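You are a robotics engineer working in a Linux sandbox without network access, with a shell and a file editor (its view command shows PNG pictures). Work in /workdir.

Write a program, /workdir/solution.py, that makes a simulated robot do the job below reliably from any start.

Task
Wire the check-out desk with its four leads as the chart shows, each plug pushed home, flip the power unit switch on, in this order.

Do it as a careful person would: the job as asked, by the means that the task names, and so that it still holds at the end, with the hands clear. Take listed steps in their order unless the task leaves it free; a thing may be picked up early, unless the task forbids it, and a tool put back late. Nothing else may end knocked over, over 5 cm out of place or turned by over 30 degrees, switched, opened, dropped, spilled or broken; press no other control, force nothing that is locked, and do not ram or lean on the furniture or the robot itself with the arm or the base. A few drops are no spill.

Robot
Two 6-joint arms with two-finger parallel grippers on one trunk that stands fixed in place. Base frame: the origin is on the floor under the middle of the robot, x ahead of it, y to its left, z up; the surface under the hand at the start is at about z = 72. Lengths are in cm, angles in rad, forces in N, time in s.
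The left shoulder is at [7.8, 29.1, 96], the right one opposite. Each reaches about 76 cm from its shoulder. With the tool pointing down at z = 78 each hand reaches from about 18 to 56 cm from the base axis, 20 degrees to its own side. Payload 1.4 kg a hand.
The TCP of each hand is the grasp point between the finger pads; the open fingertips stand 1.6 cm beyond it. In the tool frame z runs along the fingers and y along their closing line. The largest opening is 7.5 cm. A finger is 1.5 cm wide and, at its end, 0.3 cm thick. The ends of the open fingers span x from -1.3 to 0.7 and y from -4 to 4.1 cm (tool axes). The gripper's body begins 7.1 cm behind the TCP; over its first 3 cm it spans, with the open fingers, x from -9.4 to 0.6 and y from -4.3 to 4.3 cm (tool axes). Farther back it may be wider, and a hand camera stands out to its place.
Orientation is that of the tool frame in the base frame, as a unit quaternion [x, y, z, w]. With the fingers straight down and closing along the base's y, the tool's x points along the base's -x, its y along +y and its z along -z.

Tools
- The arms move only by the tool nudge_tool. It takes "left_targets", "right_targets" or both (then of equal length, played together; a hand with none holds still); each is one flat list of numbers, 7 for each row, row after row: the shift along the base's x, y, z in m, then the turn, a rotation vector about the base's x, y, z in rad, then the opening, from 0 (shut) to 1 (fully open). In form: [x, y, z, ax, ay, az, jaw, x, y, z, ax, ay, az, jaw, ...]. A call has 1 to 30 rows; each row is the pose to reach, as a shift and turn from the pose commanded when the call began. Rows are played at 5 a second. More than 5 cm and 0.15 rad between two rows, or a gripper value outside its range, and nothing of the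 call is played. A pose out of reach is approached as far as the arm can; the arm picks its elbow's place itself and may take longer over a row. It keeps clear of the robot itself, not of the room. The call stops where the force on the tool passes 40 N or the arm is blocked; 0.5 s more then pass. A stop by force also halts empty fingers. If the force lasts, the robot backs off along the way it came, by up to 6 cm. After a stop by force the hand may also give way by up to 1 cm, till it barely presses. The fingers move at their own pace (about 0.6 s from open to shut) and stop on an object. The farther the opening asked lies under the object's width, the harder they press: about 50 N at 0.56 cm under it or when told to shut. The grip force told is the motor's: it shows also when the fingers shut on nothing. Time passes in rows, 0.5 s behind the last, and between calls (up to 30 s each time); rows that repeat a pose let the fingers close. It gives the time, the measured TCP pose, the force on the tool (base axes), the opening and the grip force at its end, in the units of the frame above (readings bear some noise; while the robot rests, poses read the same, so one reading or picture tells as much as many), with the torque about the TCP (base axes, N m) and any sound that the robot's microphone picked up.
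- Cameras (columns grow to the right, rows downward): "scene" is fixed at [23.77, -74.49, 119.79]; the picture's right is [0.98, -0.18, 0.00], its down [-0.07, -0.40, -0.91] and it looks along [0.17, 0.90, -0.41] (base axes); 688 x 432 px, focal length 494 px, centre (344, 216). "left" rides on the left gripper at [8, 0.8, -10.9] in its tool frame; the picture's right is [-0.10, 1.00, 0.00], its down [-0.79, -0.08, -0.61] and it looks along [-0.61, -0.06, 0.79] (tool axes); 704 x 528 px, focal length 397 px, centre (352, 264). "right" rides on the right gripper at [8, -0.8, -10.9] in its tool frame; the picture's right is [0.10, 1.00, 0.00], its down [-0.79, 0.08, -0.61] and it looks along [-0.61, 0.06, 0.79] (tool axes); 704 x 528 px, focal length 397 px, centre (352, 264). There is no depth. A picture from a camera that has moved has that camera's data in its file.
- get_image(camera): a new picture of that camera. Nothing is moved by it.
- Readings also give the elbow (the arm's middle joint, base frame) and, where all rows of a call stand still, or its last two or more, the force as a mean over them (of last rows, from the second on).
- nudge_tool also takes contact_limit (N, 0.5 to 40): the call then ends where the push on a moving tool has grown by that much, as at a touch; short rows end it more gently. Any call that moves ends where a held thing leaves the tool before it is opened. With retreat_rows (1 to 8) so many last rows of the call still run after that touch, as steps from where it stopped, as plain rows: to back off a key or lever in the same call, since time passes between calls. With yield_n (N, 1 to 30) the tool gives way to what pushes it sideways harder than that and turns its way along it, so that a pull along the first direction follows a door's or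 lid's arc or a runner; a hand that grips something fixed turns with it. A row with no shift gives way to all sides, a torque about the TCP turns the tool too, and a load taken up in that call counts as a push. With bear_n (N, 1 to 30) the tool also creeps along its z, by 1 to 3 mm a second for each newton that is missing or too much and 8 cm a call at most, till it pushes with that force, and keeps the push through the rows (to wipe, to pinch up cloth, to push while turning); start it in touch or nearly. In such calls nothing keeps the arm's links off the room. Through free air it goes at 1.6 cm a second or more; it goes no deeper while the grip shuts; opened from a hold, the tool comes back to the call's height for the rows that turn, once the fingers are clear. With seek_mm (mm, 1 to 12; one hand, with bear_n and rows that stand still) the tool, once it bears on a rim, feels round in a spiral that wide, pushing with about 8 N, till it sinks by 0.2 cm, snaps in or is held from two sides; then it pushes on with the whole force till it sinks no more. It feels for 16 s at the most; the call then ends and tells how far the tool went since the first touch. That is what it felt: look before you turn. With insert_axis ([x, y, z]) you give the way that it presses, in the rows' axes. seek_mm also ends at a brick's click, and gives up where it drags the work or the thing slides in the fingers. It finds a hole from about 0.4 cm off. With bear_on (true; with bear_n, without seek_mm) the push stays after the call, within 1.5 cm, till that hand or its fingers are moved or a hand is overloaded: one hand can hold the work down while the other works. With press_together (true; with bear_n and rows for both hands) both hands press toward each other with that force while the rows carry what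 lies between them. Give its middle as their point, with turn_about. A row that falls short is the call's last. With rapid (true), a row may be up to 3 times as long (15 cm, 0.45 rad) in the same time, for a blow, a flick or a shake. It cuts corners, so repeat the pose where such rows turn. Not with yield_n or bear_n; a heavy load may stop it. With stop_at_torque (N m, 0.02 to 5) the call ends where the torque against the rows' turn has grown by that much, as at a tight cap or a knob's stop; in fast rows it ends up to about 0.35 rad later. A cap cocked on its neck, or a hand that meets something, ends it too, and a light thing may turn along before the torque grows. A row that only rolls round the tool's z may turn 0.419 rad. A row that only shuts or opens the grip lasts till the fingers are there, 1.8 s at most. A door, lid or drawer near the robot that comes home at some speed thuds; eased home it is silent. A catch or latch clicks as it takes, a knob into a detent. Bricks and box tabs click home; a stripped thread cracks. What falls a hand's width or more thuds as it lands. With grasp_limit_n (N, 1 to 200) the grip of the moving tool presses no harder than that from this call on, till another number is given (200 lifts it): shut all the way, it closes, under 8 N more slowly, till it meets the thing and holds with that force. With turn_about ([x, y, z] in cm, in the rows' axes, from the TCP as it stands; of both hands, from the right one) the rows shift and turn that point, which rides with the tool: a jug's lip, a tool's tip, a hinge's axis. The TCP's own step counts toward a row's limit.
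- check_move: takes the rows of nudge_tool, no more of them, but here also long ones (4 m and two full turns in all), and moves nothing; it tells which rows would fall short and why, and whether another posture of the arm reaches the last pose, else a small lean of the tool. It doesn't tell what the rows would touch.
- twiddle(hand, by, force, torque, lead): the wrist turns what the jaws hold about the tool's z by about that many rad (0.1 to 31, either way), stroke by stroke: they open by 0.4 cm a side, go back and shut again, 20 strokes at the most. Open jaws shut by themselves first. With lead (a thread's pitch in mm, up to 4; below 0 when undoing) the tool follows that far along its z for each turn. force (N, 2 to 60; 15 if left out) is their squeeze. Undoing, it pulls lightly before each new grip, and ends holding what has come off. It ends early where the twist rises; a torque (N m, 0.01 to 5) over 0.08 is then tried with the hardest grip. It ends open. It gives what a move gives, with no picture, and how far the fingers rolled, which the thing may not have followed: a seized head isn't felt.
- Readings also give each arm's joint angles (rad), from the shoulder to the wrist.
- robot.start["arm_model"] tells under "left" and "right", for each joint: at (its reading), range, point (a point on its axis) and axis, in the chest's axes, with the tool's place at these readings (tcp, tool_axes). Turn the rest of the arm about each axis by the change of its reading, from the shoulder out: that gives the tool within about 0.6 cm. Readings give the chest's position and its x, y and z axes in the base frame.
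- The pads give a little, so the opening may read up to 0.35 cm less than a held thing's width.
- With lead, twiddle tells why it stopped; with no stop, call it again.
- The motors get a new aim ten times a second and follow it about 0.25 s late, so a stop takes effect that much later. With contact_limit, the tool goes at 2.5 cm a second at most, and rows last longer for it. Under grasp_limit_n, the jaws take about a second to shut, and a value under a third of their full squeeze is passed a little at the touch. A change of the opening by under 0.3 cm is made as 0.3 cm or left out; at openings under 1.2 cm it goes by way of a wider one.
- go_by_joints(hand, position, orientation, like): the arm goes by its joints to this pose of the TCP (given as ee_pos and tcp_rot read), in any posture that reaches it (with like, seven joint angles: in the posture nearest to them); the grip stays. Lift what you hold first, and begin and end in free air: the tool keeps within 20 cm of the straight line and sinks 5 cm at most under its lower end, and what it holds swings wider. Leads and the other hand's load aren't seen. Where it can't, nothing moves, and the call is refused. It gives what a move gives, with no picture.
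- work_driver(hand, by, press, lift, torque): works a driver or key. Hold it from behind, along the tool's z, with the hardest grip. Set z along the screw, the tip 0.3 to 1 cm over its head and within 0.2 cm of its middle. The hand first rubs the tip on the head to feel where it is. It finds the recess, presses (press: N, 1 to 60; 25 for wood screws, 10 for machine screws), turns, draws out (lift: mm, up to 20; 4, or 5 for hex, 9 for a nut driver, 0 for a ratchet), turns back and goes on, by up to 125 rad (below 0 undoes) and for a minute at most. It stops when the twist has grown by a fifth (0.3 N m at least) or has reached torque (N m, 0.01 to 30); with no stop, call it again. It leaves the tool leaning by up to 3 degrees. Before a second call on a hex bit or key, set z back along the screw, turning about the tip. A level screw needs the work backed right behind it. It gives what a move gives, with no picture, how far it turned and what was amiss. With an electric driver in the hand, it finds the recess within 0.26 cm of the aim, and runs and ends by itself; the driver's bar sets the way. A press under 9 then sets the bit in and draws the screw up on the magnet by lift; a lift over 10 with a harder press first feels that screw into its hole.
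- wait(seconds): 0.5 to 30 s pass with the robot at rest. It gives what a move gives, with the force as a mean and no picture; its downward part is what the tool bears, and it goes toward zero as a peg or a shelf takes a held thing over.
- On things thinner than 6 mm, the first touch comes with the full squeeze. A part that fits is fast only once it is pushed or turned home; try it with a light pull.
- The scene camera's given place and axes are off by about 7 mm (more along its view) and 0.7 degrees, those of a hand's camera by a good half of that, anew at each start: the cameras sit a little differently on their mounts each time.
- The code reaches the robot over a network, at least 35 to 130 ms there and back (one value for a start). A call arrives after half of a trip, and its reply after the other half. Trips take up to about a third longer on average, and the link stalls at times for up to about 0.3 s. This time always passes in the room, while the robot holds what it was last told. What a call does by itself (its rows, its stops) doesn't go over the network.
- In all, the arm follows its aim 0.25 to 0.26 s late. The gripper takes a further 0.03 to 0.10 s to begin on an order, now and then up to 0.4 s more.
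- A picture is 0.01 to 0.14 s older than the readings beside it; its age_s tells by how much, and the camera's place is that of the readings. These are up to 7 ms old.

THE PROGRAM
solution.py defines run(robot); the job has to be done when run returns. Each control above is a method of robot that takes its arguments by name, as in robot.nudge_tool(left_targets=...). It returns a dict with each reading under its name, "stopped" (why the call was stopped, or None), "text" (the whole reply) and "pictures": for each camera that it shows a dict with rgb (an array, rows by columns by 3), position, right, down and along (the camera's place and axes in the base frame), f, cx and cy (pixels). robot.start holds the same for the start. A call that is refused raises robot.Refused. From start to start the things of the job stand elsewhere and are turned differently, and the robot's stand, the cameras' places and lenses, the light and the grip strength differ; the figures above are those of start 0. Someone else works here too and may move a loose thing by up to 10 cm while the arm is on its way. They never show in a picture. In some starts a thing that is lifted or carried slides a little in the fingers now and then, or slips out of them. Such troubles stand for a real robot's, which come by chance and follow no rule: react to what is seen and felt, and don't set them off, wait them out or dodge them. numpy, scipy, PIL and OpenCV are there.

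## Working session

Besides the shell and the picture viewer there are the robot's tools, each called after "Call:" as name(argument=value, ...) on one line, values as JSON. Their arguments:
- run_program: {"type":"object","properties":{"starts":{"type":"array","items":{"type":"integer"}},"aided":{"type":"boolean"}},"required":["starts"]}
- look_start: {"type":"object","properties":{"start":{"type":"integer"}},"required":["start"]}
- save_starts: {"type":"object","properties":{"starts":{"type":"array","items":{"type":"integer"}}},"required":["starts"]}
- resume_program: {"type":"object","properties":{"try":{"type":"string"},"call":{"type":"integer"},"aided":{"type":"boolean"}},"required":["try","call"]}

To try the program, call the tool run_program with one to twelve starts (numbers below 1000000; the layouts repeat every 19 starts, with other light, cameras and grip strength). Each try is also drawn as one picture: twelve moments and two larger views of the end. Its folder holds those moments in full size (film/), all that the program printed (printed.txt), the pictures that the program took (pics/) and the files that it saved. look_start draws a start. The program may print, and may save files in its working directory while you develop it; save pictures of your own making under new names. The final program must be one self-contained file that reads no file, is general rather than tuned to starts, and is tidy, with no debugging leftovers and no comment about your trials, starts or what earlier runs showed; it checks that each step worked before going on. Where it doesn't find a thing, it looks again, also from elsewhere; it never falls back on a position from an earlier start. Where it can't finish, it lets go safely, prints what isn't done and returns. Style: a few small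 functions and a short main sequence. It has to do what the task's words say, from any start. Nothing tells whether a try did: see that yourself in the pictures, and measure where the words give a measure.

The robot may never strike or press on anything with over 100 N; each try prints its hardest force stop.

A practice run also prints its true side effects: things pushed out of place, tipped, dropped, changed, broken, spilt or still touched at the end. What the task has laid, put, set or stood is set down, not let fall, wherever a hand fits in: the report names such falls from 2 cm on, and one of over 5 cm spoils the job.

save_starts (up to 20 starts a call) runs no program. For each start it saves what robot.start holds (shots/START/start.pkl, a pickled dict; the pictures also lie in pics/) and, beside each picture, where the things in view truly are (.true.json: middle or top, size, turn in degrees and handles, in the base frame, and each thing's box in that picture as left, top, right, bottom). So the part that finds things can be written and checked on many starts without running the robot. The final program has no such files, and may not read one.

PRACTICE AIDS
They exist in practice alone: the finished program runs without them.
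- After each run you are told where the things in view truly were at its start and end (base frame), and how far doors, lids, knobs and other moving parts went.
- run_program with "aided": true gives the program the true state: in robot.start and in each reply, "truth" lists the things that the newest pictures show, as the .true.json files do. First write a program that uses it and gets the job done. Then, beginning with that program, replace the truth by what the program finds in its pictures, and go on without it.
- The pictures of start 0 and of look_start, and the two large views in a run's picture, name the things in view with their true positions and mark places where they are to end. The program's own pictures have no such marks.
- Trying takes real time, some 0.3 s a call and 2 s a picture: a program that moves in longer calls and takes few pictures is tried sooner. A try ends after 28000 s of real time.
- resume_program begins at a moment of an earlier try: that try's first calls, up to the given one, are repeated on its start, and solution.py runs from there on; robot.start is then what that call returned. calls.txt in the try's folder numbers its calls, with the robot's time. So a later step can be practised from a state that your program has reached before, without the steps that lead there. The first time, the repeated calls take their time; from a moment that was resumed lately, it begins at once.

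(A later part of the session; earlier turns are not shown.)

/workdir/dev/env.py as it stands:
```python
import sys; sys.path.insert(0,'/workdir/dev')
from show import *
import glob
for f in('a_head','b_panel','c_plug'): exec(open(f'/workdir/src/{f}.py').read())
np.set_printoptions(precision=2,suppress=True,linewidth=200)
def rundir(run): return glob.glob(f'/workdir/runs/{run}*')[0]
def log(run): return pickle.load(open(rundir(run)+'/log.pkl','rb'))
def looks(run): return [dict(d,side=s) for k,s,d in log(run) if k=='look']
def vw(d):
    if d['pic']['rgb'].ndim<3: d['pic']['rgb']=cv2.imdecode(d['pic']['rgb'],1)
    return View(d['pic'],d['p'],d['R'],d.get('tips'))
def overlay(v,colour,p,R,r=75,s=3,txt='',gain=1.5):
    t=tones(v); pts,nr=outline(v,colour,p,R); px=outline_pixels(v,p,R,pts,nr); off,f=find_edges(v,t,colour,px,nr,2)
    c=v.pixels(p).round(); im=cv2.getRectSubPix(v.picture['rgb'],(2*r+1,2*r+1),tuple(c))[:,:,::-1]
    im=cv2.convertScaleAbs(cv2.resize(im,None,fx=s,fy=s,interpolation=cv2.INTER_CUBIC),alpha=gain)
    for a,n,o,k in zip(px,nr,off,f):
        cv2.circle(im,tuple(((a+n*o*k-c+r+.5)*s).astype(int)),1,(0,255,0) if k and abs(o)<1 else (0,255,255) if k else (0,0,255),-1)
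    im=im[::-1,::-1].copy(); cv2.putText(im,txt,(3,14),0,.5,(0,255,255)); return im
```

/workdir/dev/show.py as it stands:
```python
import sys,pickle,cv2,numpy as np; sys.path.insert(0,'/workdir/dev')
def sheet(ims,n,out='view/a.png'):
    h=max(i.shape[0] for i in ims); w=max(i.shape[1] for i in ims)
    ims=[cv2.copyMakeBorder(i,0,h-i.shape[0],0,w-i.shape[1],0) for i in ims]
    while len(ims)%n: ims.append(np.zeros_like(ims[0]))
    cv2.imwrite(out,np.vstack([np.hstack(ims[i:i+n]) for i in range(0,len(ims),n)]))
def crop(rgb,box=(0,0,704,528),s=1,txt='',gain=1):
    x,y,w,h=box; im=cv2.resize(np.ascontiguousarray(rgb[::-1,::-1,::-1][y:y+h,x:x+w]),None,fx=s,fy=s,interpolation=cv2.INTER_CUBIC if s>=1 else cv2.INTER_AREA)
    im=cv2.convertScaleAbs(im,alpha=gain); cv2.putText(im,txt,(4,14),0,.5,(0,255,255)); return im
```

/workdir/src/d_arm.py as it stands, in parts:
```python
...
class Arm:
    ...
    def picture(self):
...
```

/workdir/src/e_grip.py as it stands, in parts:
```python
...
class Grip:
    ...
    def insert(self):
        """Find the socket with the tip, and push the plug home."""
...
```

Call:
run_program(starts=[1,2,3,5,7,8,9,10,11,12,16,18])

```text
start 1: the program ran to its end; ended at 798 s after 811 calls; force stops 0; side effects: none; picture: runs/013_start1/film.png
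truly, at the start (base frame, cm): grey lead middle [21.4, -10.6, 72.2]; grey plug middle [32.9, 7.4, 72.6], turned -85.0 degrees; grey plug middle [35.8, -26.5, 72.6], turned -85.0 degrees; blue lead middle [30.0, 36.0, 72.3]; blue plug middle [38.6, 45.1, 72.6], turned -91.0 degrees; blue plug middle [38.4, 26.6, 72.6], turned -91.0 degrees; yellow lead middle [25.6, -13.2, 72.3]; yellow plug middle [31.3, -2.1, 72.7], turned -73.0 degrees; yellow plug middle [36.7, -19.2, 72.7], turned -73.0 degrees; black lead middle [17.6, 28.0, 72.2]; black plug middle [27.6, 47.1, 72.6], turned -81.0 degrees; black plug middle [33.2, 13.1, 72.6], turned -81.0 degrees; power unit switch middle [48.5, -22.5, 78.3], turned to -14.0 degrees (shut -14.0, open 14.0)
truly, at the end (base frame, cm): grey lead middle [29.6, 32.9, 72.9]; grey plug middle [42.8, 17.8, 75.0], turned -90.0 degrees; blue lead middle [33.8, 30.1, 73.4]; blue plug middle [42.8, 36.8, 74.9], turned -90.0 degrees; blue plug middle [42.8, 23.4, 75.0], turned -90.0 degrees; yellow lead middle [33.8, 0.7, 73.4]; yellow plug middle [43.0, 6.6, 75.0], turned -90.0 degrees; yellow plug middle [43.1, -5.2, 75.0], turned -90.0 degrees; black lead middle [30.0, -3.9, 72.9]; black plug middle [42.9, 12.2, 75.0], turned -90.0 degrees; black plug middle [42.9, -22.5, 74.9], turned -90.0 degrees; power unit switch middle [48.5, -22.5, 78.3], turned to 14.0 degrees (shut -14.0, open 14.0); return carton middle [16.7, -46.5, 73.8], turned -90.0 degrees
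truly, parts that move: power unit switch turns from -14 (shut) to 14 (open) degrees: -14 at the start, -14 to 14 on the way, 14 at the end
The desk is wired and switched on.

start 2: the program ran to its end; ended at 753 s after 754 calls; force stops 0; side effects: none; picture: runs/013_start2/film.png
truly, at the start (base frame, cm): grey lead middle [18.7, -14.4, 72.2]; grey plug middle [30.6, 3.4, 72.6], turned -86.0 degrees; grey plug middle [32.8, -30.5, 72.6], turned -86.0 degrees; blue lead middle [27.5, 23.2, 72.3]; blue plug middle [34.6, 33.5, 72.6], turned -82.0 degrees; blue plug middle [37.1, 15.2, 72.6], turned -82.0 degrees; yellow lead middle [29.4, -14.0, 72.3]; yellow plug middle [36.8, -3.9, 72.7], turned -82.0 degrees; yellow plug middle [39.3, -21.8, 72.7], turned -82.0 degrees; black lead middle [19.5, 29.3, 72.2]; black plug middle [34.5, 44.9, 72.6], turned -97.0 degrees; black plug middle [30.5, 10.6, 72.6], turned -97.0 degrees; power unit switch middle [48.5, -27.5, 78.3], turned to -14.0 degrees (shut -14.0, open 14.0)
truly, at the end (base frame, cm): grey lead middle [29.5, 28.3, 72.9]; grey plug middle [42.8, 44.5, 75.0], turned -90.0 degrees; grey plug middle [42.8, 12.8, 74.9], turned -90.0 degrees; blue lead middle [33.8, 25.1, 73.4]; blue plug middle [42.8, 31.8, 75.0], turned -90.0 degrees; blue plug middle [42.8, 18.4, 75.0], turned -90.0 degrees; yellow lead middle [33.8, -4.2, 73.3]; yellow plug middle [43.0, 1.6, 75.0], turned -91.0 degrees; yellow plug middle [43.0, -10.2, 74.9], turned -90.0 degrees; black lead middle [29.8, -9.5, 72.9]; black plug middle [42.9, 7.2, 75.0], turned -90.0 degrees; black plug middle [42.9, -27.5, 74.9], turned -90.0 degrees; power unit switch middle [48.5, -27.5, 78.3], turned to 14.0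 degrees (shut -14.0, open 14.0); return carton middle [16.7, -51.5, 73.8], turned -90.0 degrees
truly, parts that move: power unit switch turns from -14 (shut) to 14 (open) degrees: -14 at the start, -14 to 14 on the way, 14 at the end
The desk is wired and switched on.

start 3: the program ran to its end; ended at 7380 s after 6004 calls; force stops 0; side effects: none; picture: runs/013_start3/film.png
truly, at the start (base frame, cm): grey lead middle [31.0, -12.1, 72.3]; grey plug middle [43.5, 5.4, 72.6], turned -88.0 degrees; grey plug middle [44.5, -28.6, 72.6], turned -88.0 degrees; blue lead middle [22.8, 28.7, 72.4]; blue plug middle [33.3, 35.0, 72.6], turned -106.0 degrees; blue plug middle [29.0, 17.6, 72.6], turned -107.0 degrees; yellow lead middle [31.4, -13.9, 72.4]; yellow plug middle [33.9, -1.6, 72.8], turned -56.0 degrees; yellow plug middle [43.6, -16.8, 72.7], turned -57.0 degrees; black lead middle [25.3, 32.2, 72.3]; black plug middle [42.1, 45.3, 72.6], turned -102.0 degrees; black plug middle [33.3, 12.0, 72.6], turned -109.0 degrees; power unit switch middle [53.5, -27.5, 78.3], turned to -14.0 degrees (shut -14.0, open 14.0)
truly, at the end (base frame, cm): grey lead middle [40.3, 18.8, 73.3]; grey plug middle [47.9, 44.5, 75.0], turned -90.0 degrees; grey plug middle [51.3, -4.5, 72.6], turned -118.0 degrees; blue lead middle [38.9, 24.3, 73.5]; blue plug middle [47.8, 31.8, 74.9], turned -89.0 degrees; blue plug middle [47.8, 18.4, 75.0], turned -89.0 degrees; yellow lead middle [38.9, -4.1, 73.2]; yellow plug middle [48.0, 1.6, 75.0], turned -90.0 degrees; yellow plug middle [48.0, -10.2, 75.0], turned -90.0 degrees; black lead middle [39.0, -2.0, 73.4]; black plug middle [47.1, 17.3, 73.3], turned -91.0 degrees; black plug middle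 [47.9, -27.5, 75.0], turned -91.0 degrees; power unit switch middle [53.5, -27.5, 78.3], turned to -14.0 degrees (shut -14.0, open 14.0); return carton middle [21.7, -51.5, 73.8], turned -90.0 degrees
truly, parts that move: power unit switch turns from -14 (shut) to 14 (open) degrees: -14 at the start, -14 to -14 on the way, -14 at the end
RMINAL SCAN: a plug is not to be seen
TERMINAL SCAN: a plug is not to be seen
TERMINAL DC IN: the black plug is not where it was seen
TERMINAL DC IN: the black plug is not where it was seen
TERMINAL DC IN: the black plug is not where it was seen
TERMINAL DC IN: the black plug is not where it was seen
TERMINAL DC IN: the black plug is not where it was seen
TERMINAL DC IN: the black plug is not where it was seen
TERMINAL DC IN: the black plug is not where it was seen
TERMINAL SCAN: a plug is not to be seen
TERMINAL SCAN: a plug is not to be seen
TERMINAL SCAN: a plug is not to be seen
TERMINAL SCAN: a plug is not to be seen
TERMINAL SCAN: a plug is not to be seen
TERMINAL SCAN: a plug is not to be seen
TERMINAL SCAN: a plug is not to be seen
SCANNER USB: the plug jams in SCANNER USB
TERMINAL DC IN: no hand can move the black plug
TERMINAL DC IN: a plug is not to be seen
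TERMINAL DC IN: no hand can move the black plug
TERMINAL DC IN: no hand can move the black plug
TERMINAL DC IN: no hand can move the black plug
TERMINAL DC IN: a plug is not to be seen
TERMINAL DC IN: a plug is not to be seen
TERMINAL SCAN: a plug is not to be seen
TERMINAL SCAN: a plug is not to be seen
TERMINAL SCAN: a plug is not to be seen
TERMINAL SCAN: a plug is not to be seen
TERMINAL SCAN: a plug is not to be seen
TERMINAL SCAN: a plug is not to be seen
TERMINAL SCAN: a plug is not to be seen
TERMINAL DC IN: no hand can move the black plug
TERMINAL DC IN: no hand can move the black plug
TERMINAL DC IN: no hand can move the black plug
TERMINAL DC IN: no hand can move the black plug
TERMINAL DC IN: no hand can move the black plug
TERMINAL DC IN: no hand can move the black plug
TERMINAL DC IN: no hand can move the black plug
TERMINAL SCAN: a plug is not to be seen
TERMINAL SCAN: a plug is not to be seen
TERMINAL SCAN: a plug is not to be seen
TERMINAL SCAN: a plug is not to be seen
TERMINAL SCAN: a plug is not to be seen
TERMINAL SCAN: a plug is not to be seen
TERMINAL SCAN: a plug is not to be seen
TERMINAL DC IN: a plug is not to be seen
TERMINAL DC IN: no hand can move the black plug
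TERMINAL DC IN: no hand can move the black plug
TERMINAL DC IN: a plug is not to be seen
TERMINAL DC IN: no hand can move the black plug
TERMINAL DC IN: no hand can move the black plug
TERMINAL DC IN: no hand can move the black plug
Stopped: not every plug stays home.
Not done: the grey plug is not home in TERMINAL SCAN.
Not done: the black plug is not home in TERMINAL DC IN.
Not done: the switch is off.

start 5: the program ran to its end; ended at 775 s after 723 calls; force stops 0; side effects: none; picture: runs/013_start5/film.png
truly, at the start (base frame, cm): grey lead middle [32.1, -13.6, 72.2]; grey plug middle [44.9, 3.5, 72.6], turned -90.0 degrees; grey plug middle [45.1, -30.5, 72.6], turned -90.0 degrees; blue lead middle [31.3, 20.1, 72.3]; blue plug middle [36.1, 31.7, 72.6], turned -70.0 degrees; blue plug middle [42.6, 14.4, 72.6], turned -70.0 degrees; yellow lead middle [30.3, -16.5, 72.6]; yellow plug middle [39.8, -8.5, 72.7], turned -95.0 degrees; yellow plug middle [38.2, -26.0, 72.7], turned -94.0 degrees; black lead middle [20.9, 24.4, 71.3]; black plug middle [32.5, 42.6, 72.6], turned -86.0 degrees; black plug middle [35.1, 8.2, 72.6], turned -86.0 degrees; power unit switch middle [53.5, -27.5, 78.3], turned to -14.0 degrees (shut -14.0, open 14.0)
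truly, at the end (base frame, cm): grey lead middle [34.6, 27.9, 72.9]; grey plug middle [47.8, 44.5, 75.0], turned -90.0 degrees; grey plug middle [47.8, 12.8, 75.0], turned -90.0 degrees; blue lead middle [38.8, 25.2, 73.4]; blue plug middle [47.8, 31.8, 75.0], turned -90.0 degrees; blue plug middle [47.8, 18.4, 75.0], turned -90.0 degrees; yellow lead middle [38.8, -4.2, 73.4]; yellow plug middle [48.0, 1.6, 75.0], turned -91.0 degrees; yellow plug middle [48.0, -10.2, 75.0], turned -90.0 degrees; black lead middle [35.0, -9.1, 72.9]; black plug middle [47.9, 7.2, 75.0], turned -90.0 degrees; black plug middle [47.9, -27.5, 75.0], turned -90.0 degrees; power unit switch middle [53.5, -27.5, 78.3], turned to 14.0 degrees (shut -14.0, open 14.0); return carton middle [21.7, -51.5, 73.8], turned -90.0 degrees
truly, parts that move: power unit switch turns from -14 (shut) to 14 (open) degrees: -14 at the start, -14 to 14 on the way, 14 at the end
The desk is wired and switched on.

start 7: the program ran to its end; ended at 788 s after 774 calls; force stops 0; side effects: none; picture: runs/013_start7/film.png
truly, at the start (base frame, cm): grey lead middle [25.1, -10.5, 72.2]; grey plug middle [40.9, 4.0, 72.6], turned -100.0 degrees; grey plug middle [34.9, -29.5, 72.6], turned -100.0 degrees; blue lead middle [23.9, 21.2, 72.3]; blue plug middle [28.8, 32.8, 72.6], turned -70.0 degrees; blue plug middle [35.0, 15.4, 72.6], turned -70.0 degrees; yellow lead middle [28.5, -8.4, 72.3]; yellow plug middle [38.0, -0.3, 72.7], turned -96.0 degrees; yellow plug middle [36.2, -18.2, 72.7], turned -96.0 degrees; black lead middle [23.9, 30.7, 72.2]; black plug middle [41.0, 43.9, 72.6], turned -105.0 degrees; black plug middle [32.0, 10.6, 72.6], turned -105.0 degrees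; power unit switch middle [53.5, -27.5, 78.3], turned to -14.0 degrees (shut -14.0, open 14.0)
truly, at the end (base frame, cm): grey lead middle [34.6, 28.0, 72.9]; grey plug middle [47.8, 44.5, 75.0], turned -90.0 degrees; grey plug middle [47.8, 12.8, 74.9], turned -90.0 degrees; blue lead middle [38.8, 25.1, 73.4]; blue plug middle [47.8, 31.8, 75.0], turned -90.0 degrees; blue plug middle [47.8, 18.4, 74.9], turned -90.0 degrees; yellow lead middle [38.8, -4.3, 73.4]; yellow plug middle [48.0, 1.6, 75.0], turned -90.0 degrees; yellow plug middle [48.1, -10.2, 75.0], turned -90.0 degrees; black lead middle [35.0, -9.1, 72.9]; black plug middle [47.9, 7.2, 75.0], turned -90.0 degrees; black plug middle [47.9, -27.5, 75.0], turned -90.0 degrees; power unit switch middle [53.5, -27.5, 78.3], turned to 14.0 degrees (shut -14.0, open 14.0); return carton middle [21.7, -51.5, 73.8], turned -90.0 degrees
truly, parts that move: power unit switch turns from -14 (shut) to 14 (open) degrees: -14 at the start, -14 to 14 on the way, 14 at the end
The desk is wired and switched on.

start 8: the program ran to its end; ended at 790 s after 723 calls; force stops 0; side effects: none; picture: runs/013_start8/film.png
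truly, at the start (base frame, cm): grey lead middle [27.0, -14.6, 72.2]; grey plug middle [39.0, 3.2, 72.6], turned -87.0 degrees; grey plug middle [41.0, -30.8, 72.6], turned -87.0 degrees; blue lead middle [29.6, 25.9, 72.3]; blue plug middle [36.9, 36.1, 72.6], turned -83.0 degrees; blue plug middle [39.2, 17.7, 72.6], turned -83.0 degrees; yellow lead middle [32.4, -14.9, 72.3]; yellow plug middle [38.2, -3.8, 72.7], turned -74.0 degrees; yellow plug middle [43.4, -21.1, 72.7], turned -73.0 degrees; black lead middle [28.3, 25.2, 72.2]; black plug middle [40.4, 43.1, 72.6], turned -87.0 degrees; black plug middle [42.3, 8.7, 72.6], turned -87.0 degrees; power unit switch middle [53.5, -27.5, 78.3], turned to -14.0 degrees (shut -14.0, open 14.0)
truly, at the end (base frame, cm): grey lead middle [34.6, 28.0, 73.0]; grey plug middle [47.8, 44.5, 75.0], turned -90.0 degrees; grey plug middle [47.8, 12.8, 75.0], turned -90.0 degrees; blue lead middle [38.8, 25.1, 73.4]; blue plug middle [47.8, 31.8, 75.0], turned -90.0 degrees; blue plug middle [47.8, 18.4, 75.0], turned -90.0 degrees; yellow lead middle [38.8, -4.3, 73.4]; yellow plug middle [48.0, 1.6, 75.0], turned -90.0 degrees; yellow plug middle [48.0, -10.2, 75.0], turned -90.0 degrees; black lead middle [34.9, -9.0, 72.9]; black plug middle [47.9, 7.2, 75.0], turned -90.0 degrees; black plug middle [47.9, -27.5, 74.9], turned -90.0 degrees; power unit switch middle [53.5, -27.5, 78.3], turned to 14.0 degrees (shut -14.0, open 14.0); return carton middle [21.7, -51.5, 73.8], turned -90.0 degrees
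truly, parts that move: power unit switch turns from -14 (shut) to 14 (open) degrees: -14 at the start, -14 to 14 on the way, 14 at the end
The desk is wired and switched on.

start 9: the program ran to its end; ended at 702 s after 704 calls; force stops 0; side effects: none; picture: runs/013_start9/film.png
truly, at the start (base frame, cm): grey lead middle [28.1, -12.3, 72.2]; grey plug middle [44.1, 1.9, 72.6], turned -101.0 degrees; grey plug middle [37.6, -31.4, 72.6], turned -101.0 degrees; blue lead middle [34.6, 27.2, 72.3]; blue plug middle [43.3, 36.2, 72.6], turned -91.0 degrees; blue plug middle [42.8, 17.7, 72.6], turned -91.0 degrees; yellow lead middle [28.3, -14.5, 72.3]; yellow plug middle [37.6, -6.2, 72.7], turned -94.0 degrees; yellow plug middle [36.3, -24.1, 72.7], turned -94.0 degrees; black lead middle [28.3, 31.6, 72.2]; black plug middle [41.9, 48.5, 72.6], turned -92.0 degrees; black plug middle [40.8, 14.0, 72.6], turned -92.0 degrees; power unit switch middle [53.5, -27.5, 78.3], turned to -14.0 degrees (shut -14.0, open 14.0)
truly, at the end (base frame, cm): grey lead middle [34.6, 28.0, 72.9]; grey plug middle [47.8, 44.5, 75.0], turned -90.0 degrees; grey plug middle [47.8, 12.8, 75.0], turned -90.0 degrees; blue lead middle [38.8, 25.1, 73.4]; blue plug middle [47.8, 18.4, 74.9], turned -90.0 degrees; yellow lead middle [38.8, -4.3, 73.4]; yellow plug middle [48.0, 1.6, 75.0], turned -90.0 degrees; yellow plug middle [48.0, -10.2, 75.0], turned -90.0 degrees; black lead middle [35.0, -9.0, 73.0]; black plug middle [47.9, 7.2, 75.0], turned -90.0 degrees; black plug middle [47.9, -27.5, 75.0], turned -90.0 degrees; power unit switch middle [53.5, -27.5, 78.3], turned to 14.0 degrees (shut -14.0, open 14.0); return carton middle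 [21.7, -51.5, 73.8], turned -90.0 degrees
truly, parts that move: power unit switch turns from -14 (shut) to 14 (open) degrees: -14 at the start, -14 to 14 on the way, 14 at the end
The desk is wired and switched on.

start 10: the program ran to its end; ended at 769 s after 748 calls; force stops 0; side effects: none; picture: runs/013_start10/film.png
truly, at the start (base frame, cm): grey lead middle [28.6, -12.3, 72.2]; grey plug middle [44.0, 2.6, 72.6], turned -99.0 degrees; grey plug middle [38.9, -31.0, 72.6], turned -99.0 degrees; blue lead middle [34.7, 29.5, 72.3]; blue plug middle [42.5, 39.3, 72.6], turned -86.0 degrees; blue plug middle [43.8, 20.8, 72.6], turned -86.0 degrees; yellow lead middle [34.1, -17.8, 72.3]; yellow plug middle [41.3, -7.6, 72.7], turned -81.0 degrees; yellow plug middle [44.1, -25.4, 72.7], turned -81.0 degrees; black lead middle [19.6, 23.4, 70.7]; black plug middle [31.4, 41.3, 72.6], turned -87.0 degrees; black plug middle [33.1, 6.8, 72.6], turned -87.0 degrees; power unit switch middle [53.5, -27.5, 78.3], turned to -14.0 degrees (shut -14.0, open 14.0)
truly, at the end (base frame, cm): grey lead middle [34.6, 27.9, 72.9]; grey plug middle [47.8, 12.8, 75.0], turned -90.0 degrees; blue lead middle [38.8, 25.1, 73.4]; blue plug middle [47.8, 31.8, 75.0], turned -90.0 degrees; blue plug middle [47.8, 18.4, 75.0], turned -90.0 degrees; yellow lead middle [38.8, -4.3, 73.4]; yellow plug middle [48.0, 1.6, 75.0], turned -90.0 degrees; yellow plug middle [48.0, -10.2, 75.0], turned -90.0 degrees; black lead middle [35.1, -8.7, 73.0]; black plug middle [47.9, 7.2, 75.0], turned -90.0 degrees; black plug middle [47.9, -27.5, 75.0], turned -90.0 degrees; power unit switch middle [53.5, -27.5, 78.3], turned to 14.0 degrees (shut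 -14.0, open 14.0); return carton middle [21.7, -51.5, 73.8], turned -90.0 degrees
truly, parts that move: power unit switch turns from -14 (shut) to 14 (open) degrees: -14 at the start, -14 to 14 on the way, 14 at the end
The desk is wired and switched on.

start 11: the program ran to its end; ended at 775 s after 768 calls; force stops 0; side effects: none; picture: runs/013_start11/film.png
truly, at the start (base frame, cm): grey lead middle [25.3, -13.4, 72.2]; grey plug middle [39.3, 2.8, 72.6], turned -93.0 degrees; grey plug middle [37.3, -31.1, 72.6], turned -93.0 degrees; blue lead middle [35.5, 32.7, 72.3]; blue plug middle [45.0, 40.8, 72.6], turned -97.0 degrees; blue plug middle [42.8, 22.4, 72.6], turned -97.0 degrees; yellow lead middle [33.9, -17.4, 72.3]; yellow plug middle [40.0, -6.4, 72.7], turned -75.0 degrees; yellow plug middle [44.7, -23.8, 72.7], turned -75.0 degrees; black lead middle [24.5, 33.0, 72.2]; black plug middle [42.2, 45.5, 72.6], turned -108.0 degrees; black plug middle [31.7, 12.6, 72.6], turned -108.0 degrees; power unit switch middle [53.5, -27.5, 78.3], turned to -14.0 degrees (shut -14.0, open 14.0)
truly, at the end (base frame, cm): grey lead middle [34.6, 28.0, 72.9]; grey plug middle [47.8, 44.5, 75.0], turned -90.0 degrees; grey plug middle [47.8, 12.8, 75.0], turned -90.0 degrees; blue lead middle [38.8, 25.1, 73.4]; blue plug middle [47.8, 31.8, 75.0], turned -90.0 degrees; blue plug middle [47.8, 18.4, 75.0], turned -90.0 degrees; yellow lead middle [38.8, -4.3, 73.3]; yellow plug middle [48.0, 1.6, 75.0], turned -90.0 degrees; yellow plug middle [48.0, -10.2, 75.0], turned -90.0 degrees; black lead middle [35.0, -9.0, 72.9]; black plug middle [47.9, 7.2, 75.0], turned -90.0 degrees; black plug middle [47.9, -27.5,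 74.9], turned -90.0 degrees; power unit switch middle [53.5, -27.5, 78.3], turned to 14.0 degrees (shut -14.0, open 14.0); return carton middle [21.7, -51.5, 73.8], turned -90.0 degrees
truly, parts that move: power unit switch turns from -14 (shut) to 14 (open) degrees: -14 at the start, -14 to 14 on the way, 14 at the end
The desk is wired and switched on.

start 12: the program ran to its end; ended at 965 s after 881 calls; force stops 0; side effects: none; picture: runs/013_start12/film.png
truly, at the start (base frame, cm): grey lead middle [29.3, -14.5, 72.3]; grey plug middle [43.1, -0.1, 72.7], turned -101.0 degrees; grey plug middle [41.5, -32.7, 72.6], turned -97.0 degrees; blue lead middle [32.7, 18.7, 72.3]; blue plug middle [37.7, 30.3, 72.6], turned -71.0 degrees; blue plug middle [43.8, 12.8, 72.6], turned -71.0 degrees; yellow lead middle [30.6, -10.8, 72.3]; yellow plug middle [42.0, -6.7, 72.7], turned -120.0 degrees; yellow plug middle [34.3, -23.4, 72.7], turned -122.0 degrees; black lead middle [25.5, 15.8, 72.2]; black plug middle [30.6, 37.3, 72.6], turned -66.0 degrees; black plug middle [43.5, 5.6, 72.6], turned -61.0 degrees; power unit switch middle [53.5, -32.5, 78.3], turned to -14.0 degrees (shut -14.0, open 14.0)
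truly, at the end (base frame, cm): grey lead middle [34.6, 22.7, 72.9]; grey plug middle [47.8, 39.5, 75.0], turned -90.0 degrees; grey plug middle [47.8, 7.8, 74.9], turned -90.0 degrees; blue lead middle [38.8, 20.1, 73.4]; blue plug middle [47.8, 26.8, 75.0], turned -90.0 degrees; blue plug middle [47.8, 13.4, 75.0], turned -90.0 degrees; yellow lead middle [40.0, -6.9, 74.6]; yellow plug middle [48.0, -3.4, 75.0], turned -90.0 degrees; yellow plug middle [48.0, -15.2, 75.0], turned -90.0 degrees; black lead middle [35.1, -13.6, 72.9]; black plug middle [47.9, 2.2, 75.0], turned -90.0 degrees; black plug middle [47.9, -32.5, 75.0], turned -90.0 degrees; power unit switch middle [53.5, -32.5, 78.3], turned to 14.0 degrees (shut -14.0, open 14.0); return carton middle [21.7, -56.5, 73.8], turned -90.0 degrees
truly, parts that move: power unit switch turns from -14 (shut) to 14 (open) degrees: -14 at the start, -14 to 14 on the way, 14 at the end
TERMINAL PRINT: the fingers do not hold the blue plug
PRINTER USB: the plug jams in PRINTER USB
TERMINAL SCAN: a cord holds the grey plug back
TERMINAL SCAN: the fingers do not hold the grey plug
The desk is wired and switched on.

start 16: the program ran to its end; ended at 729 s after 711 calls; force stops 0; side effects: none; picture: runs/013_start16/film.png
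truly, at the start (base frame, cm): grey lead middle [29.6, -14.2, 72.2]; grey plug middle [42.7, 2.7, 72.6], turned -91.0 degrees; grey plug middle [42.4, -31.3, 72.6], turned -91.0 degrees; blue lead middle [33.0, 31.5, 72.3]; blue plug middle [43.6, 38.2, 72.6], turned -105.0 degrees; blue plug middle [38.8, 20.4, 72.6], turned -105.0 degrees; yellow lead middle [33.6, -16.9, 72.3]; yellow plug middle [40.1, -6.2, 72.7], turned -77.0 degrees; yellow plug middle [44.1, -23.7, 72.7], turned -77.0 degrees; black lead middle [30.1, 28.7, 72.2]; black plug middle [43.4, 45.7, 72.6], turned -91.0 degrees; black plug middle [42.9, 11.2, 72.6], turned -91.0 degrees; power unit switch middle [53.5, -27.5, 78.3], turned to -14.0 degrees (shut -14.0, open 14.0)
truly, at the end (base frame, cm): grey lead middle [34.6, 28.0, 72.9]; grey plug middle [47.8, 12.8, 75.0], turned -90.0 degrees; blue lead middle [38.8, 25.1, 73.4]; blue plug middle [47.8, 31.8, 75.0], turned -90.0 degrees; blue plug middle [47.8, 18.4, 75.0], turned -90.0 degrees; yellow lead middle [38.8, -4.3, 73.4]; yellow plug middle [48.0, 1.6, 75.0], turned -90.0 degrees; yellow plug middle [48.1, -10.2, 75.0], turned -90.0 degrees; black lead middle [35.0, -9.1, 73.0]; black plug middle [47.9, 7.2, 75.0], turned -90.0 degrees; black plug middle [47.9, -27.5, 75.0], turned -90.0 degrees; power unit switch middle [53.5, -27.5, 78.3], turned to 14.0 degrees (shut -14.0, open 14.0); return carton middle [21.7, -51.5, 73.8], turned -90.0 degrees
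truly, parts that move: power unit switch turns from -14 (shut) to 14 (open) degrees: -14 at the start, -14 to 14 on the way, 14 at the end
The desk is wired and switched on.

start 18: the program ran to its end; ended at 728 s after 741 calls; force stops 0; side effects: none; picture: runs/013_start18/film.png
truly, at the start (base frame, cm): grey lead middle [27.3, -7.0, 72.2]; grey plug middle [40.8, 9.7, 72.6], turned -92.0 degrees; grey plug middle [39.9, -24.3, 72.6], turned -92.0 degrees; blue lead middle [29.4, 35.6, 72.3]; blue plug middle [36.0, 46.3, 72.6], turned -79.0 degrees; blue plug middle [39.6, 28.1, 72.6], turned -79.0 degrees; yellow lead middle [34.3, -5.3, 72.3]; yellow plug middle [44.1, 2.5, 72.7], turned -97.0 degrees; yellow plug middle [41.8, -15.4, 72.7], turned -97.0 degrees; black lead middle [19.2, 27.9, 70.9]; black plug middle [27.3, 47.9, 72.7], turned -76.0 degrees; black plug middle [35.9, 14.5, 72.6], turned -76.0 degrees; power unit switch middle [53.5, -22.5, 78.3], turned to -14.0 degrees (shut -14.0, open 14.0)
truly, at the end (base frame, cm): grey lead middle [34.6, 32.8, 72.9]; grey plug middle [47.8, 49.5, 74.9], turned -90.0 degrees; grey plug middle [47.8, 17.8, 74.9], turned -90.0 degrees; blue lead middle [38.8, 30.1, 73.3]; blue plug middle [47.8, 36.8, 74.9], turned -90.0 degrees; blue plug middle [47.8, 23.4, 74.9], turned -90.0 degrees; yellow lead middle [38.8, 0.7, 73.4]; yellow plug middle [48.0, 6.6, 75.0], turned -90.0 degrees; yellow plug middle [48.1, -5.2, 75.0], turned -90.0 degrees; black lead middle [35.0, -3.9, 72.9]; black plug middle [47.9, 12.2, 74.9], turned -90.0 degrees; black plug middle [47.9, -22.5, 75.0], turned -90.0 degrees; power unit switch middle [53.5, -22.5, 78.3], turned to 14.0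 degrees (shut -14.0, open 14.0); return carton middle [21.7, -46.5, 73.8], turned -90.0 degrees
truly, parts that move: power unit switch turns from -14 (shut) to 14 (open) degrees: -14 at the start, -14 to 14 on the way, 14 at the end
The desk is wired and switched on.
```

```bash
cd /workdir; python dev/sum.py 013 330 | cut -c1-380; grep -n "STEP\|  plan\|SURVEY" runs/013_start3/log.txt | cut -c1-130 | head -42
```

```text
== 013_start1 | snaps 8 surveys 2 | The desk is wired and switched on.
   PRINT None :: #31 pressed 12 [0.1 -0.06 -0.24] [0.3 1. -0.3]
   SCAN -14.3 :: #131 measure 0.71 [-0.32 0.01 0.03] [-0.07 1.87 -0.75] 
   SCAN -2.8 :: #170 measure 0.92 [0.23 -0.02 0.02] [0.4 1.56 -0.74] 
   SCANNER USB None :: #182 measure 0.75 [-0.09 -0.01 0.13] [0.01 -5.89 -0.39]  | #190 pressed 12 [0. -0.2 -0.22] [-0.4 1.1 0.1]
   POWER DC OUT -14.3 :: #209 measure 0.31 [0.13 -0. 0.03] [0.15 -0.7 -0.1 ] 
== 013_start2 | snaps 8 surveys 2 | The desk is wired and switched on.
   ROUTER LAN None :: #113 pressed 24 [1.33 0.08 -0.01] [0.3 -1.1 -0. ] snap
   DC IN 15 :: #129 measure 0.33 [0.04 0.01 0.03] [-0.29 -0.22 0.51] 
   SCAN None :: #197 pressed 12 [0.02 0.2 -0.33] [0.5 1.3 -0.2] | #218 pressed 12 [0.25 -0.01 -0.32] [-0.3 1.1 -0.3] | #221 pressed 24 [0.85 -0.02 -0.03] [0. 0.1 -0.2] snap | #222 inspect TERMINAL SCAN 0.75 [-0.23 0.01 0.02]
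   POWER DC OUT None :: #266 inspect TERMINAL SCAN 0.68 [-0.23 -0. 0.03]
== 013_start3 | snaps 6 surveys 520 | Not done: the switch is off.
   PRINTER USB None :: #48 measure 0.97 [0.27 -0.01 0. ] [0.07 0.34 -0.34]  | #50 measure 0.7 [0.22 -0.01 -0.17] [-0.01 1.59 -0.16]  | #59 !! stopped in row 11 (left hand): the arm was blocked; the commanded pose is now the measured one | #60 pressed 24 [0.43 0.04 -0.53] [-0. 0.9 0.2] | #60 !! stopped in row 11 (left hand): the arm was blocked; the co
   ROUTER LAN None :: #137 !! stopped in row 18 (right hand): the arm was blocked; the commanded pose is now the measured one heard: snap | #138 pressed 24 [1.33 0.03 -0.07] [0.3 -0.8 -0.1] snap
   SCANNER USB 28 :: #165 TROUBLE a cord holds the grey plug back | #176 SURVEY gre 1.68 [-7.54 24.27] 35; | #180 SURVEY gre 1.68 [-7.54 24.27] 35; | #184 SURVEY gre 1.68 [-7.54 24.27] 35; | #188 SURVEY gre 1.68 [-7.54 24.27] 35; | #192 SURVEY gre 1.86 [-7.44 23.88] 32; | #196 SURVEY gre 1.86 [-7.44 23.88] 32; gre 1.29 [-0.57 -14.85] 5; | #203 SURVE
   SCAN -2.8 :: #335 SURVEY | #339 SURVEY gre 1.64 [-7.52 24.29] 35; | #343 SURVEY gre 1.64 [-7.52 24.29] 35; | #347 SURVEY gre 1.64 [-7.52 24.29] 35; | #351 SURVEY gre 1.64 [-7.52 24.29] 35; | #355 SURVEY gre 1.82 [-7.45 23.87] 33; | #355 TROUBLE a plug is not to be seen | #359 SURVEY gre 1.61 [-7.54 24.26] 35; | #363 SURVEY gre 1.61 [-7.54 24
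   SCANNER USB None :: #426 SURVEY gre 1.66 [-7.49 24.27] 35; | #430 SURVEY gre 1.66 [-7.49 24.27] 35; | #434 SURVEY gre 1.66 [-7.49 24.27] 35; | #438 SURVEY gre 1.66 [-7.49 24.27] 35; | #442 SURVEY gre 1.84 [-7.44 23.91] 32; | #446 SURVEY gre 1.84 [-7.44 23.91] 32; gre 1.38 [0.05 -14.75] 8; | #453 SURVEY gre 1.57 [-7.35 24.59] 24; | #457 SURVEY gre 1
   SCAN None :: #796 SURVEY gre 1.57 [-8.12 23.84] 44; | #800 SURVEY gre 1.57 [-8.12 23.84] 44; | #804 SURVEY gre 1.57 [-8.12 23.84] 44; | #808 SURVEY gre 1.57 [-8.12 23.84] 44; | #812 SURVEY gre 1.60 [-8.05 23.34] 48; | #816 SURVEY gre 1.60 [-8.05 23.34] 48; | #816 TROUBLE a plug is not to be seen | #820 SURVEY | #824 SURVEY gre 1.62 [-8.11 23
   DC IN None :: #968 measure 0.26 [0.2 -0.02 0. ] [0.23 1.7 -0.04]  | #979 SURVEY bla 1.92 [-4.73 -14.25] -17; bla 1.75 [-4.26 -0.12] -59; | #986 SURVEY bla 1.88 [-4.74 -14.24] -17; bla 1.72 [-4.2 -0.2] -58; | #993 SURVEY bla 1.91 [-4.74 -14.24] -17; bla 1.68 [-4.21 -0.2 ] -59; | #1000 SURVEY bla 1.94 [-4.74 -14.25] -17; bla 1.70 [-4.23 -0.17] 
   POWER DC OUT None :: #1286 inspect SCANNER USB 0.26 [0.43 -0.05 0.02] | #1289 inspect TERMINAL SCAN 0.28 [0.46 0.03 0.01] | #1290 inspect TERMINAL DC IN 0.1 [-0.29 -0.01 -0. ] | #1297 SURVEY gre 1.94 [-7.47 16.42] 81; | #1301 SURVEY gre 1.98 [-7.49 16.32] 80; | #1305 SURVEY gre 1.98 [-7.49 16.32] 80; | #1309 SURVEY gre 1.98 [-7.49 16.32] 80; | #1313
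== 013_start5 | snaps 8 surveys 2 | The desk is wired and switched on.
   NET None :: #84 pressed 12 [0.14 -0.07 -0.06] [-1.1 1.3 0.4]
   SCAN None :: #194 measure 0.76 [-0.03 0. 0.13] [0.11 -5.71 -0.02] 
   POWER DC OUT None :: #246 !! stopped in row 11 (right hand): the arm was blocked; the commanded pose is now the measured one heard: snap
== 013_start7 | snaps 8 surveys 2 | The desk is wired and switched on.
== 013_start8 | snaps 8 surveys 2 | The desk is wired and switched on.
   ROUTER LAN None :: #96 measure 0.75 [0.36 0.12 0.02] [-0.12 -0.1 0.71] 
== 013_start9 | snaps 8 surveys 2 | The desk is wired and switched on.
   SCANNER USB None :: #169 inspect SCANNER USB 0.42 [0.41 0.01 0.05]
   POWER DC OUT None :: #225 measure 0.33 [0.07 0.02 0.02] [-0.12 -0.38 -0.38] 
== 013_start10 | snaps 8 surveys 2 | The desk is wired and switched on.
   DC IN None :: #221 measure 0.34 [0.15 -0. -0. ] [0.01 1.3 0.16] 
== 013_start11 | snaps 8 surveys 2 | The desk is wired and switched on.
   NET None :: #86 pressed 12 [0.04 0.26 -0.26] [-0.4 1.3 0.8]
== 013_start12 | snaps 9 surveys 3 | The desk is wired and switched on.
   PRINT None :: #19 TROUBLE the fingers do not hold the blue plug | #36 pressed 12 [0. 0.22 -0.4 ] [0.5 1.5 -0.2]
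   PRINTER USB None :: #58 measure 0.94 [0.38 -0.01 0.06] [-0.23 0.52 -0.49]  | #70 !! stopped in row 12 (left hand): the arm was blocked (hand on something outside); the commanded pose is now the | #71 !! stopped in row 11 (left hand): the arm was blocked (hand on something outside); the commanded pose is now the | #72 pressed 24 [0.51 -0.02 -0.08] [
   POWER DC OUT -14.3 :: #198 measure 0.3 [0.07 0.02 0.01] [0.07 0.23 -0.43] 
   SCAN None :: #208 SURVEY gre 1.95 [-8.86 -6.76] -3; | #214 measure 0.64 [0.23 -0.02 0.03] [0.47 1.23 -0.65]  | #214 TROUBLE a cord holds the grey plug back | #218 !! heard: pop | #221 TROUBLE the fingers do not hold the grey plug
   POWER DC OUT None :: #277 measure 0.22 [0.01 0.02 0. ] [0.11 -0.03 -0.01]  | #297 inspect TERMINAL NET 0.0 [0.06 -0.03 -0. ]
== 013_start16 | snaps 8 surveys 2 | The desk is wired and switched on.
   SCAN None :: #186 pressed 12 [0.11 0.11 -0.34] [0.7 1.1 -0.4]
== 013_start18 | snaps 8 surveys 2 | The desk is wired and switched on.
   SCAN -14.3 :: #118 measure 0.66 [-0.32 0.01 0.03] [-0.59 0.39 -0.59] 
   DC IN None :: #218 measure 0.37 [0.25 -0.01 0.01] [-0.02 0.73 0.21] 
34:SURVEY gre 1.98 [-5.89 -4.65] 1; blu 2.15 [-16.17  25.  ] -16; blu 2.13 [-20.48   7.64] -17; yel 1.98 [-15.71 -11.71] 34; bla 2
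44:SURVEY gre 2.03 [ -4.88 -38.61] 1; gre 1.98 [-5.89 -4.65] 1; blu 2.15 [-16.17  25.  ] -16; blu 2.13 [-20.48   7.64] -17; yel 2.
45:STEP TERMINAL PRINT None
59:  plan left (0, 0, array([0., 0., 0.]), 0) from [-20.48   7.64  -2.36] -17 to [-10.5    8.4   -2.36]
88:  plan left (0, 30, array([0., 0., 0.]), 0) from [-10.5    8.4   -2.36] 0 to [-1.6  8.4  0. ]
139:STEP PRINTER USB None
140:  plan left (0, 30, array([0., 0., 0.]), 0) from [-16.17  25.    -2.36] -16 to [-1.6 21.8  0. ]
144:  plan left (0, 30, array([0., 0., 0.]), 0) from [-15.01  26.07  -2.39] 22 to [-1.6 21.8  0. ]
216:  plan left (0, 30, array([0., 0., 0.]), 0) from [-5.   21.78 -2.36] 0 to [-1.6 21.8  0. ]
220:  plan left (0, 30, array([0., 0., 0.]), 0) from [-4.42 21.42 -2.34] -9 to [-1.6 21.8  0. ]
270:STEP POWER DC OUT 2.8
271:  plan left (0, 30, array([0., 0., 0.]), 0) from [-16.19   2.02  -2.37] -19 to [-5.    2.8  -2.37]
300:STEP SCANNER USB -2.8
301:STEP TERMINAL NET None
302:  plan left (0, 30, array([0., 0., 0.]), 0) from [-15.7  -11.7   -2.29] 34 to [-1.6 -8.4  0. ]
383:STEP ROUTER LAN None
385:  plan right (0, 30, array([0., 0., 0.]), 0) from [ -6.02 -26.88  -2.28] 34 to [ -1.6 -20.2   0. ]
389:  plan right (0, 30, array([0., 0., 0.]), 0) from [ -6.01 -26.26  -2.3 ] 2 to [ -1.6 -20.2   0. ]
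448:STEP TERMINAL SCAN -14.3
449:  plan right (0, 30, array([0., 0., 0.]), 0) from [ -4.88 -38.61  -2.36] 1 to [ -5.   -14.3   -2.36]
453:  plan right (0, 30, array([0., 0., 0.]), 0) from [ -4.81 -38.32  -2.36] -30 to [ -5.   -14.3   -2.36]
487:STEP TERMINAL DC IN 15
489:  plan left (0, 30, array([0., 0., 0.]), 12) from [-7.36 35.31 -2.37] -12 to [-5.   15.   -2.37]
522:STEP SCANNER USB 28
523:  plan left (0, 30, array([0., 0., 0.]), 0) from [-5.89 -4.65 -2.36] 1 to [-5.   28.   -2.36]
527:  plan left (0, 30, array([0., 0., 0.]), 0) from [-5.3  -3.98 -2.38] -36 to [-5.   28.   -2.36]
562:  plan left (0, 30, array([0., 0., 0.]), 0) from [-7.5  23.34 -2.36] -5 to [-5.   28.   -2.36]
566:  plan left (0, 30, array([0., 0., 0.]), 0) from [-7.42 24.02 -2.37] 31 to [-5.   28.   -2.36]
584:SURVEY gre 1.68 [-7.54 24.27] 35;
594:SURVEY gre 1.68 [-7.54 24.27] 35;
604:SURVEY gre 1.68 [-7.54 24.27] 35;
614:SURVEY gre 1.68 [-7.54 24.27] 35;
624:SURVEY gre 1.86 [-7.44 23.88] 32;
634:SURVEY gre 1.86 [-7.44 23.88] 32; gre 1.29 [ -0.57 -14.85] 5;
636:  plan left (0, 30, array([0., 0., 0.]), 0) from [-7.44 23.88 -2.35] 32 to [-5.   28.   -2.36]
654:SURVEY gre 1.61 [-7.53 24.26] 35;
664:SURVEY gre 1.61 [-7.53 24.26] 35;
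674:SURVEY gre 1.61 [-7.53 24.26] 35;
684:SURVEY gre 1.61 [-7.53 24.26] 35;
694:SURVEY gre 1.81 [-7.47 23.88] 32;
704:SURVEY gre 1.81 [-7.47 23.88] 32; gre 1.28 [ -0.6  -14.87] 7;
707:  plan left (0, 30, array([0., 0., 0.]), 0) from [-7.47 23.88 -2.35] 32 to [-5.   28.   -2.36]
```

```bash
cd /workdir && rm -f view/a.png; python - <<'E'
import sys; sys.path.insert(0,'dev')
from env import *
L=looks('013_start3')
ids=[8,12,13,14,109,120,139,148,159,161,177,194]
sheet([crop(vw(L[i]).picture['rgb'],(0,150,704,378),s=.62,txt=f"#{i} {L[i]['tag']}",gain=1.4) for i in ids],3)
E
```

```text
(no output)
```

View /workdir/view/a.png

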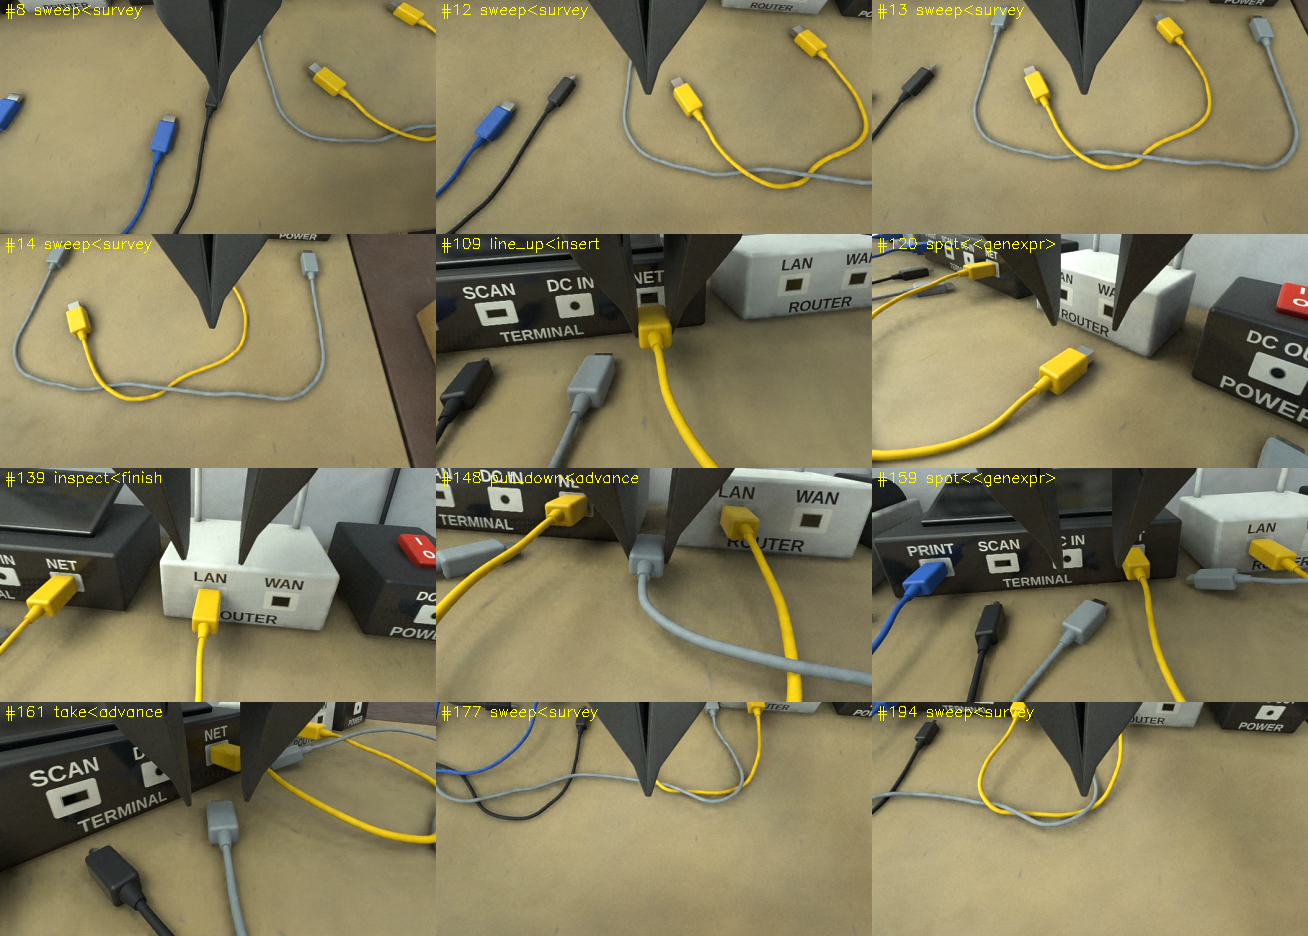

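```bash
cd /workdir && rm -f view/a.png; awk '/STEP POWER DC OUT -14/{f=1} /STEP TERMINAL SCAN None/{f=0} f' runs/013_start12/log.txt | grep -v "^ look" | cut -c1-110 | head -18; python - <<'E'
import sys; sys.path.insert(0,'dev')
from env import *
L=looks('013_start3'); M=looks('013_start12')
ims=[crop(vw(L[13]).picture['rgb'],(260,340,175,95),s=2.5,txt='3 #13',gain=1.4),crop(vw(L[194]).picture['rgb'],(150,240,260,140),s=1.68,txt='3 #194',gain=1.4)]
ims+=[crop(vw(M[i]).picture['rgb'],(0,150,704,378),s=.62,txt=f"12 #{i} {M[i]['tag']}",gain=1.4) for i in (165,192,194,198,199,202,205)]
sheet(ims,3)
E
```

```text
STEP POWER DC OUT -14.3
l 554.4 at [-10.85  27.88  14.14] e [ 0.14 -1.26  0.98  0.79  0.31  0.55] F [ 2.3  1.2 -1.2] gap 2.99 
  plan right (0, 30, array([0., 0., 0.]), 0) from [-6.    0.59 -2.37] 29 to [ -5.   -14.3   -2.37]
r 558.7 at [-7.19 -0.16  3.55] e [ 0.41  2.11 -2.43 -0.    0.64  0.25] F [-4.8 -5.9  2.9] gap 2.71 
   spot [-6.    0.59 -2.37] 2.06 [-5.97  0.64] 28; 1.87 [-7.28 15.1 ] -27; 1.25 [-0.15 20.92] -92;
r 560.8 at [-6.9  -0.11  0.17] e [ 0.5   1.45 -2.07  0.02  0.4   0.13] F [-4.  -5.3  1.7] gap 2.71 
r 562.4 at [-6.85  0.07 -0.67] e [ 0.65  1.45 -0.35 -0.65 -0.58  0.19] F [-0.4 -0.8  2.6] gap 2.71 
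r 564.1 at [-6.76  0.31 -1.04] e [ 0.54  1.54 -0.11 -0.78  0.52  0.02] F [ 0.  -1.4  2.3] gap 2.71 
   grasp miss [-0.01  0.16  0.15]
r 565.8 at [-6.77  0.39 -1.04] e [ 0.33  0.41 -1.12  0.24 -0.04 -0.05] F [-2.  -2.1  0.6] gap 1.3 
   measure 0.3 [0.07 0.02 0.01] [ 0.07  0.23 -0.43] offset [-0.1  -0.    1.58]
r 567.9 at [-6.58  0.32  2.8 ] e [ 0.16 -1.15 -1.17  0.48  0.16  0.02] F [-0.1  0.  -2. ] gap 1.3 
r 569.3 at [-9.44  0.4   2.78] e [ 0.3  -1.47  0.42 -1.18  0.41  0.49] F [ 4.9  5.7 -2.6] gap 1.3 
r 570.7 at [-9.43 -3.2   3.03] e [-0.   -1.04  0.14 -0.95  0.62  0.81] F [ 4.3  5.5 -1.9] gap 1.3 
r 572.1 at [-9.34 -6.92  2.68] e [ 0.1  -1.53  0.54 -1.08  0.73  0.66] F [ 4.3  5.  -3. ] gap 1.3 
r 573.6 at [ -9.51 -10.46   2.92] e [-0.25 -1.31  0.23 -0.79  0.53  0.58] F [ 4.5  3.4 -2.1] gap 1.3 
r 575.0 at [ -9.33 -14.35   3.13] e [-0.1  -0.91  0.09 -0.8   0.55  0.72] F [ 3.3  3.8 -2.5] gap 1.3 
r 576.4 at [ -5.85 -14.34   2.97] e [ 0.02  1.42 -1.23  0.42 -0.46 -0.3 ] F [-5.2 -1.7  1.5] gap 1.3 
```

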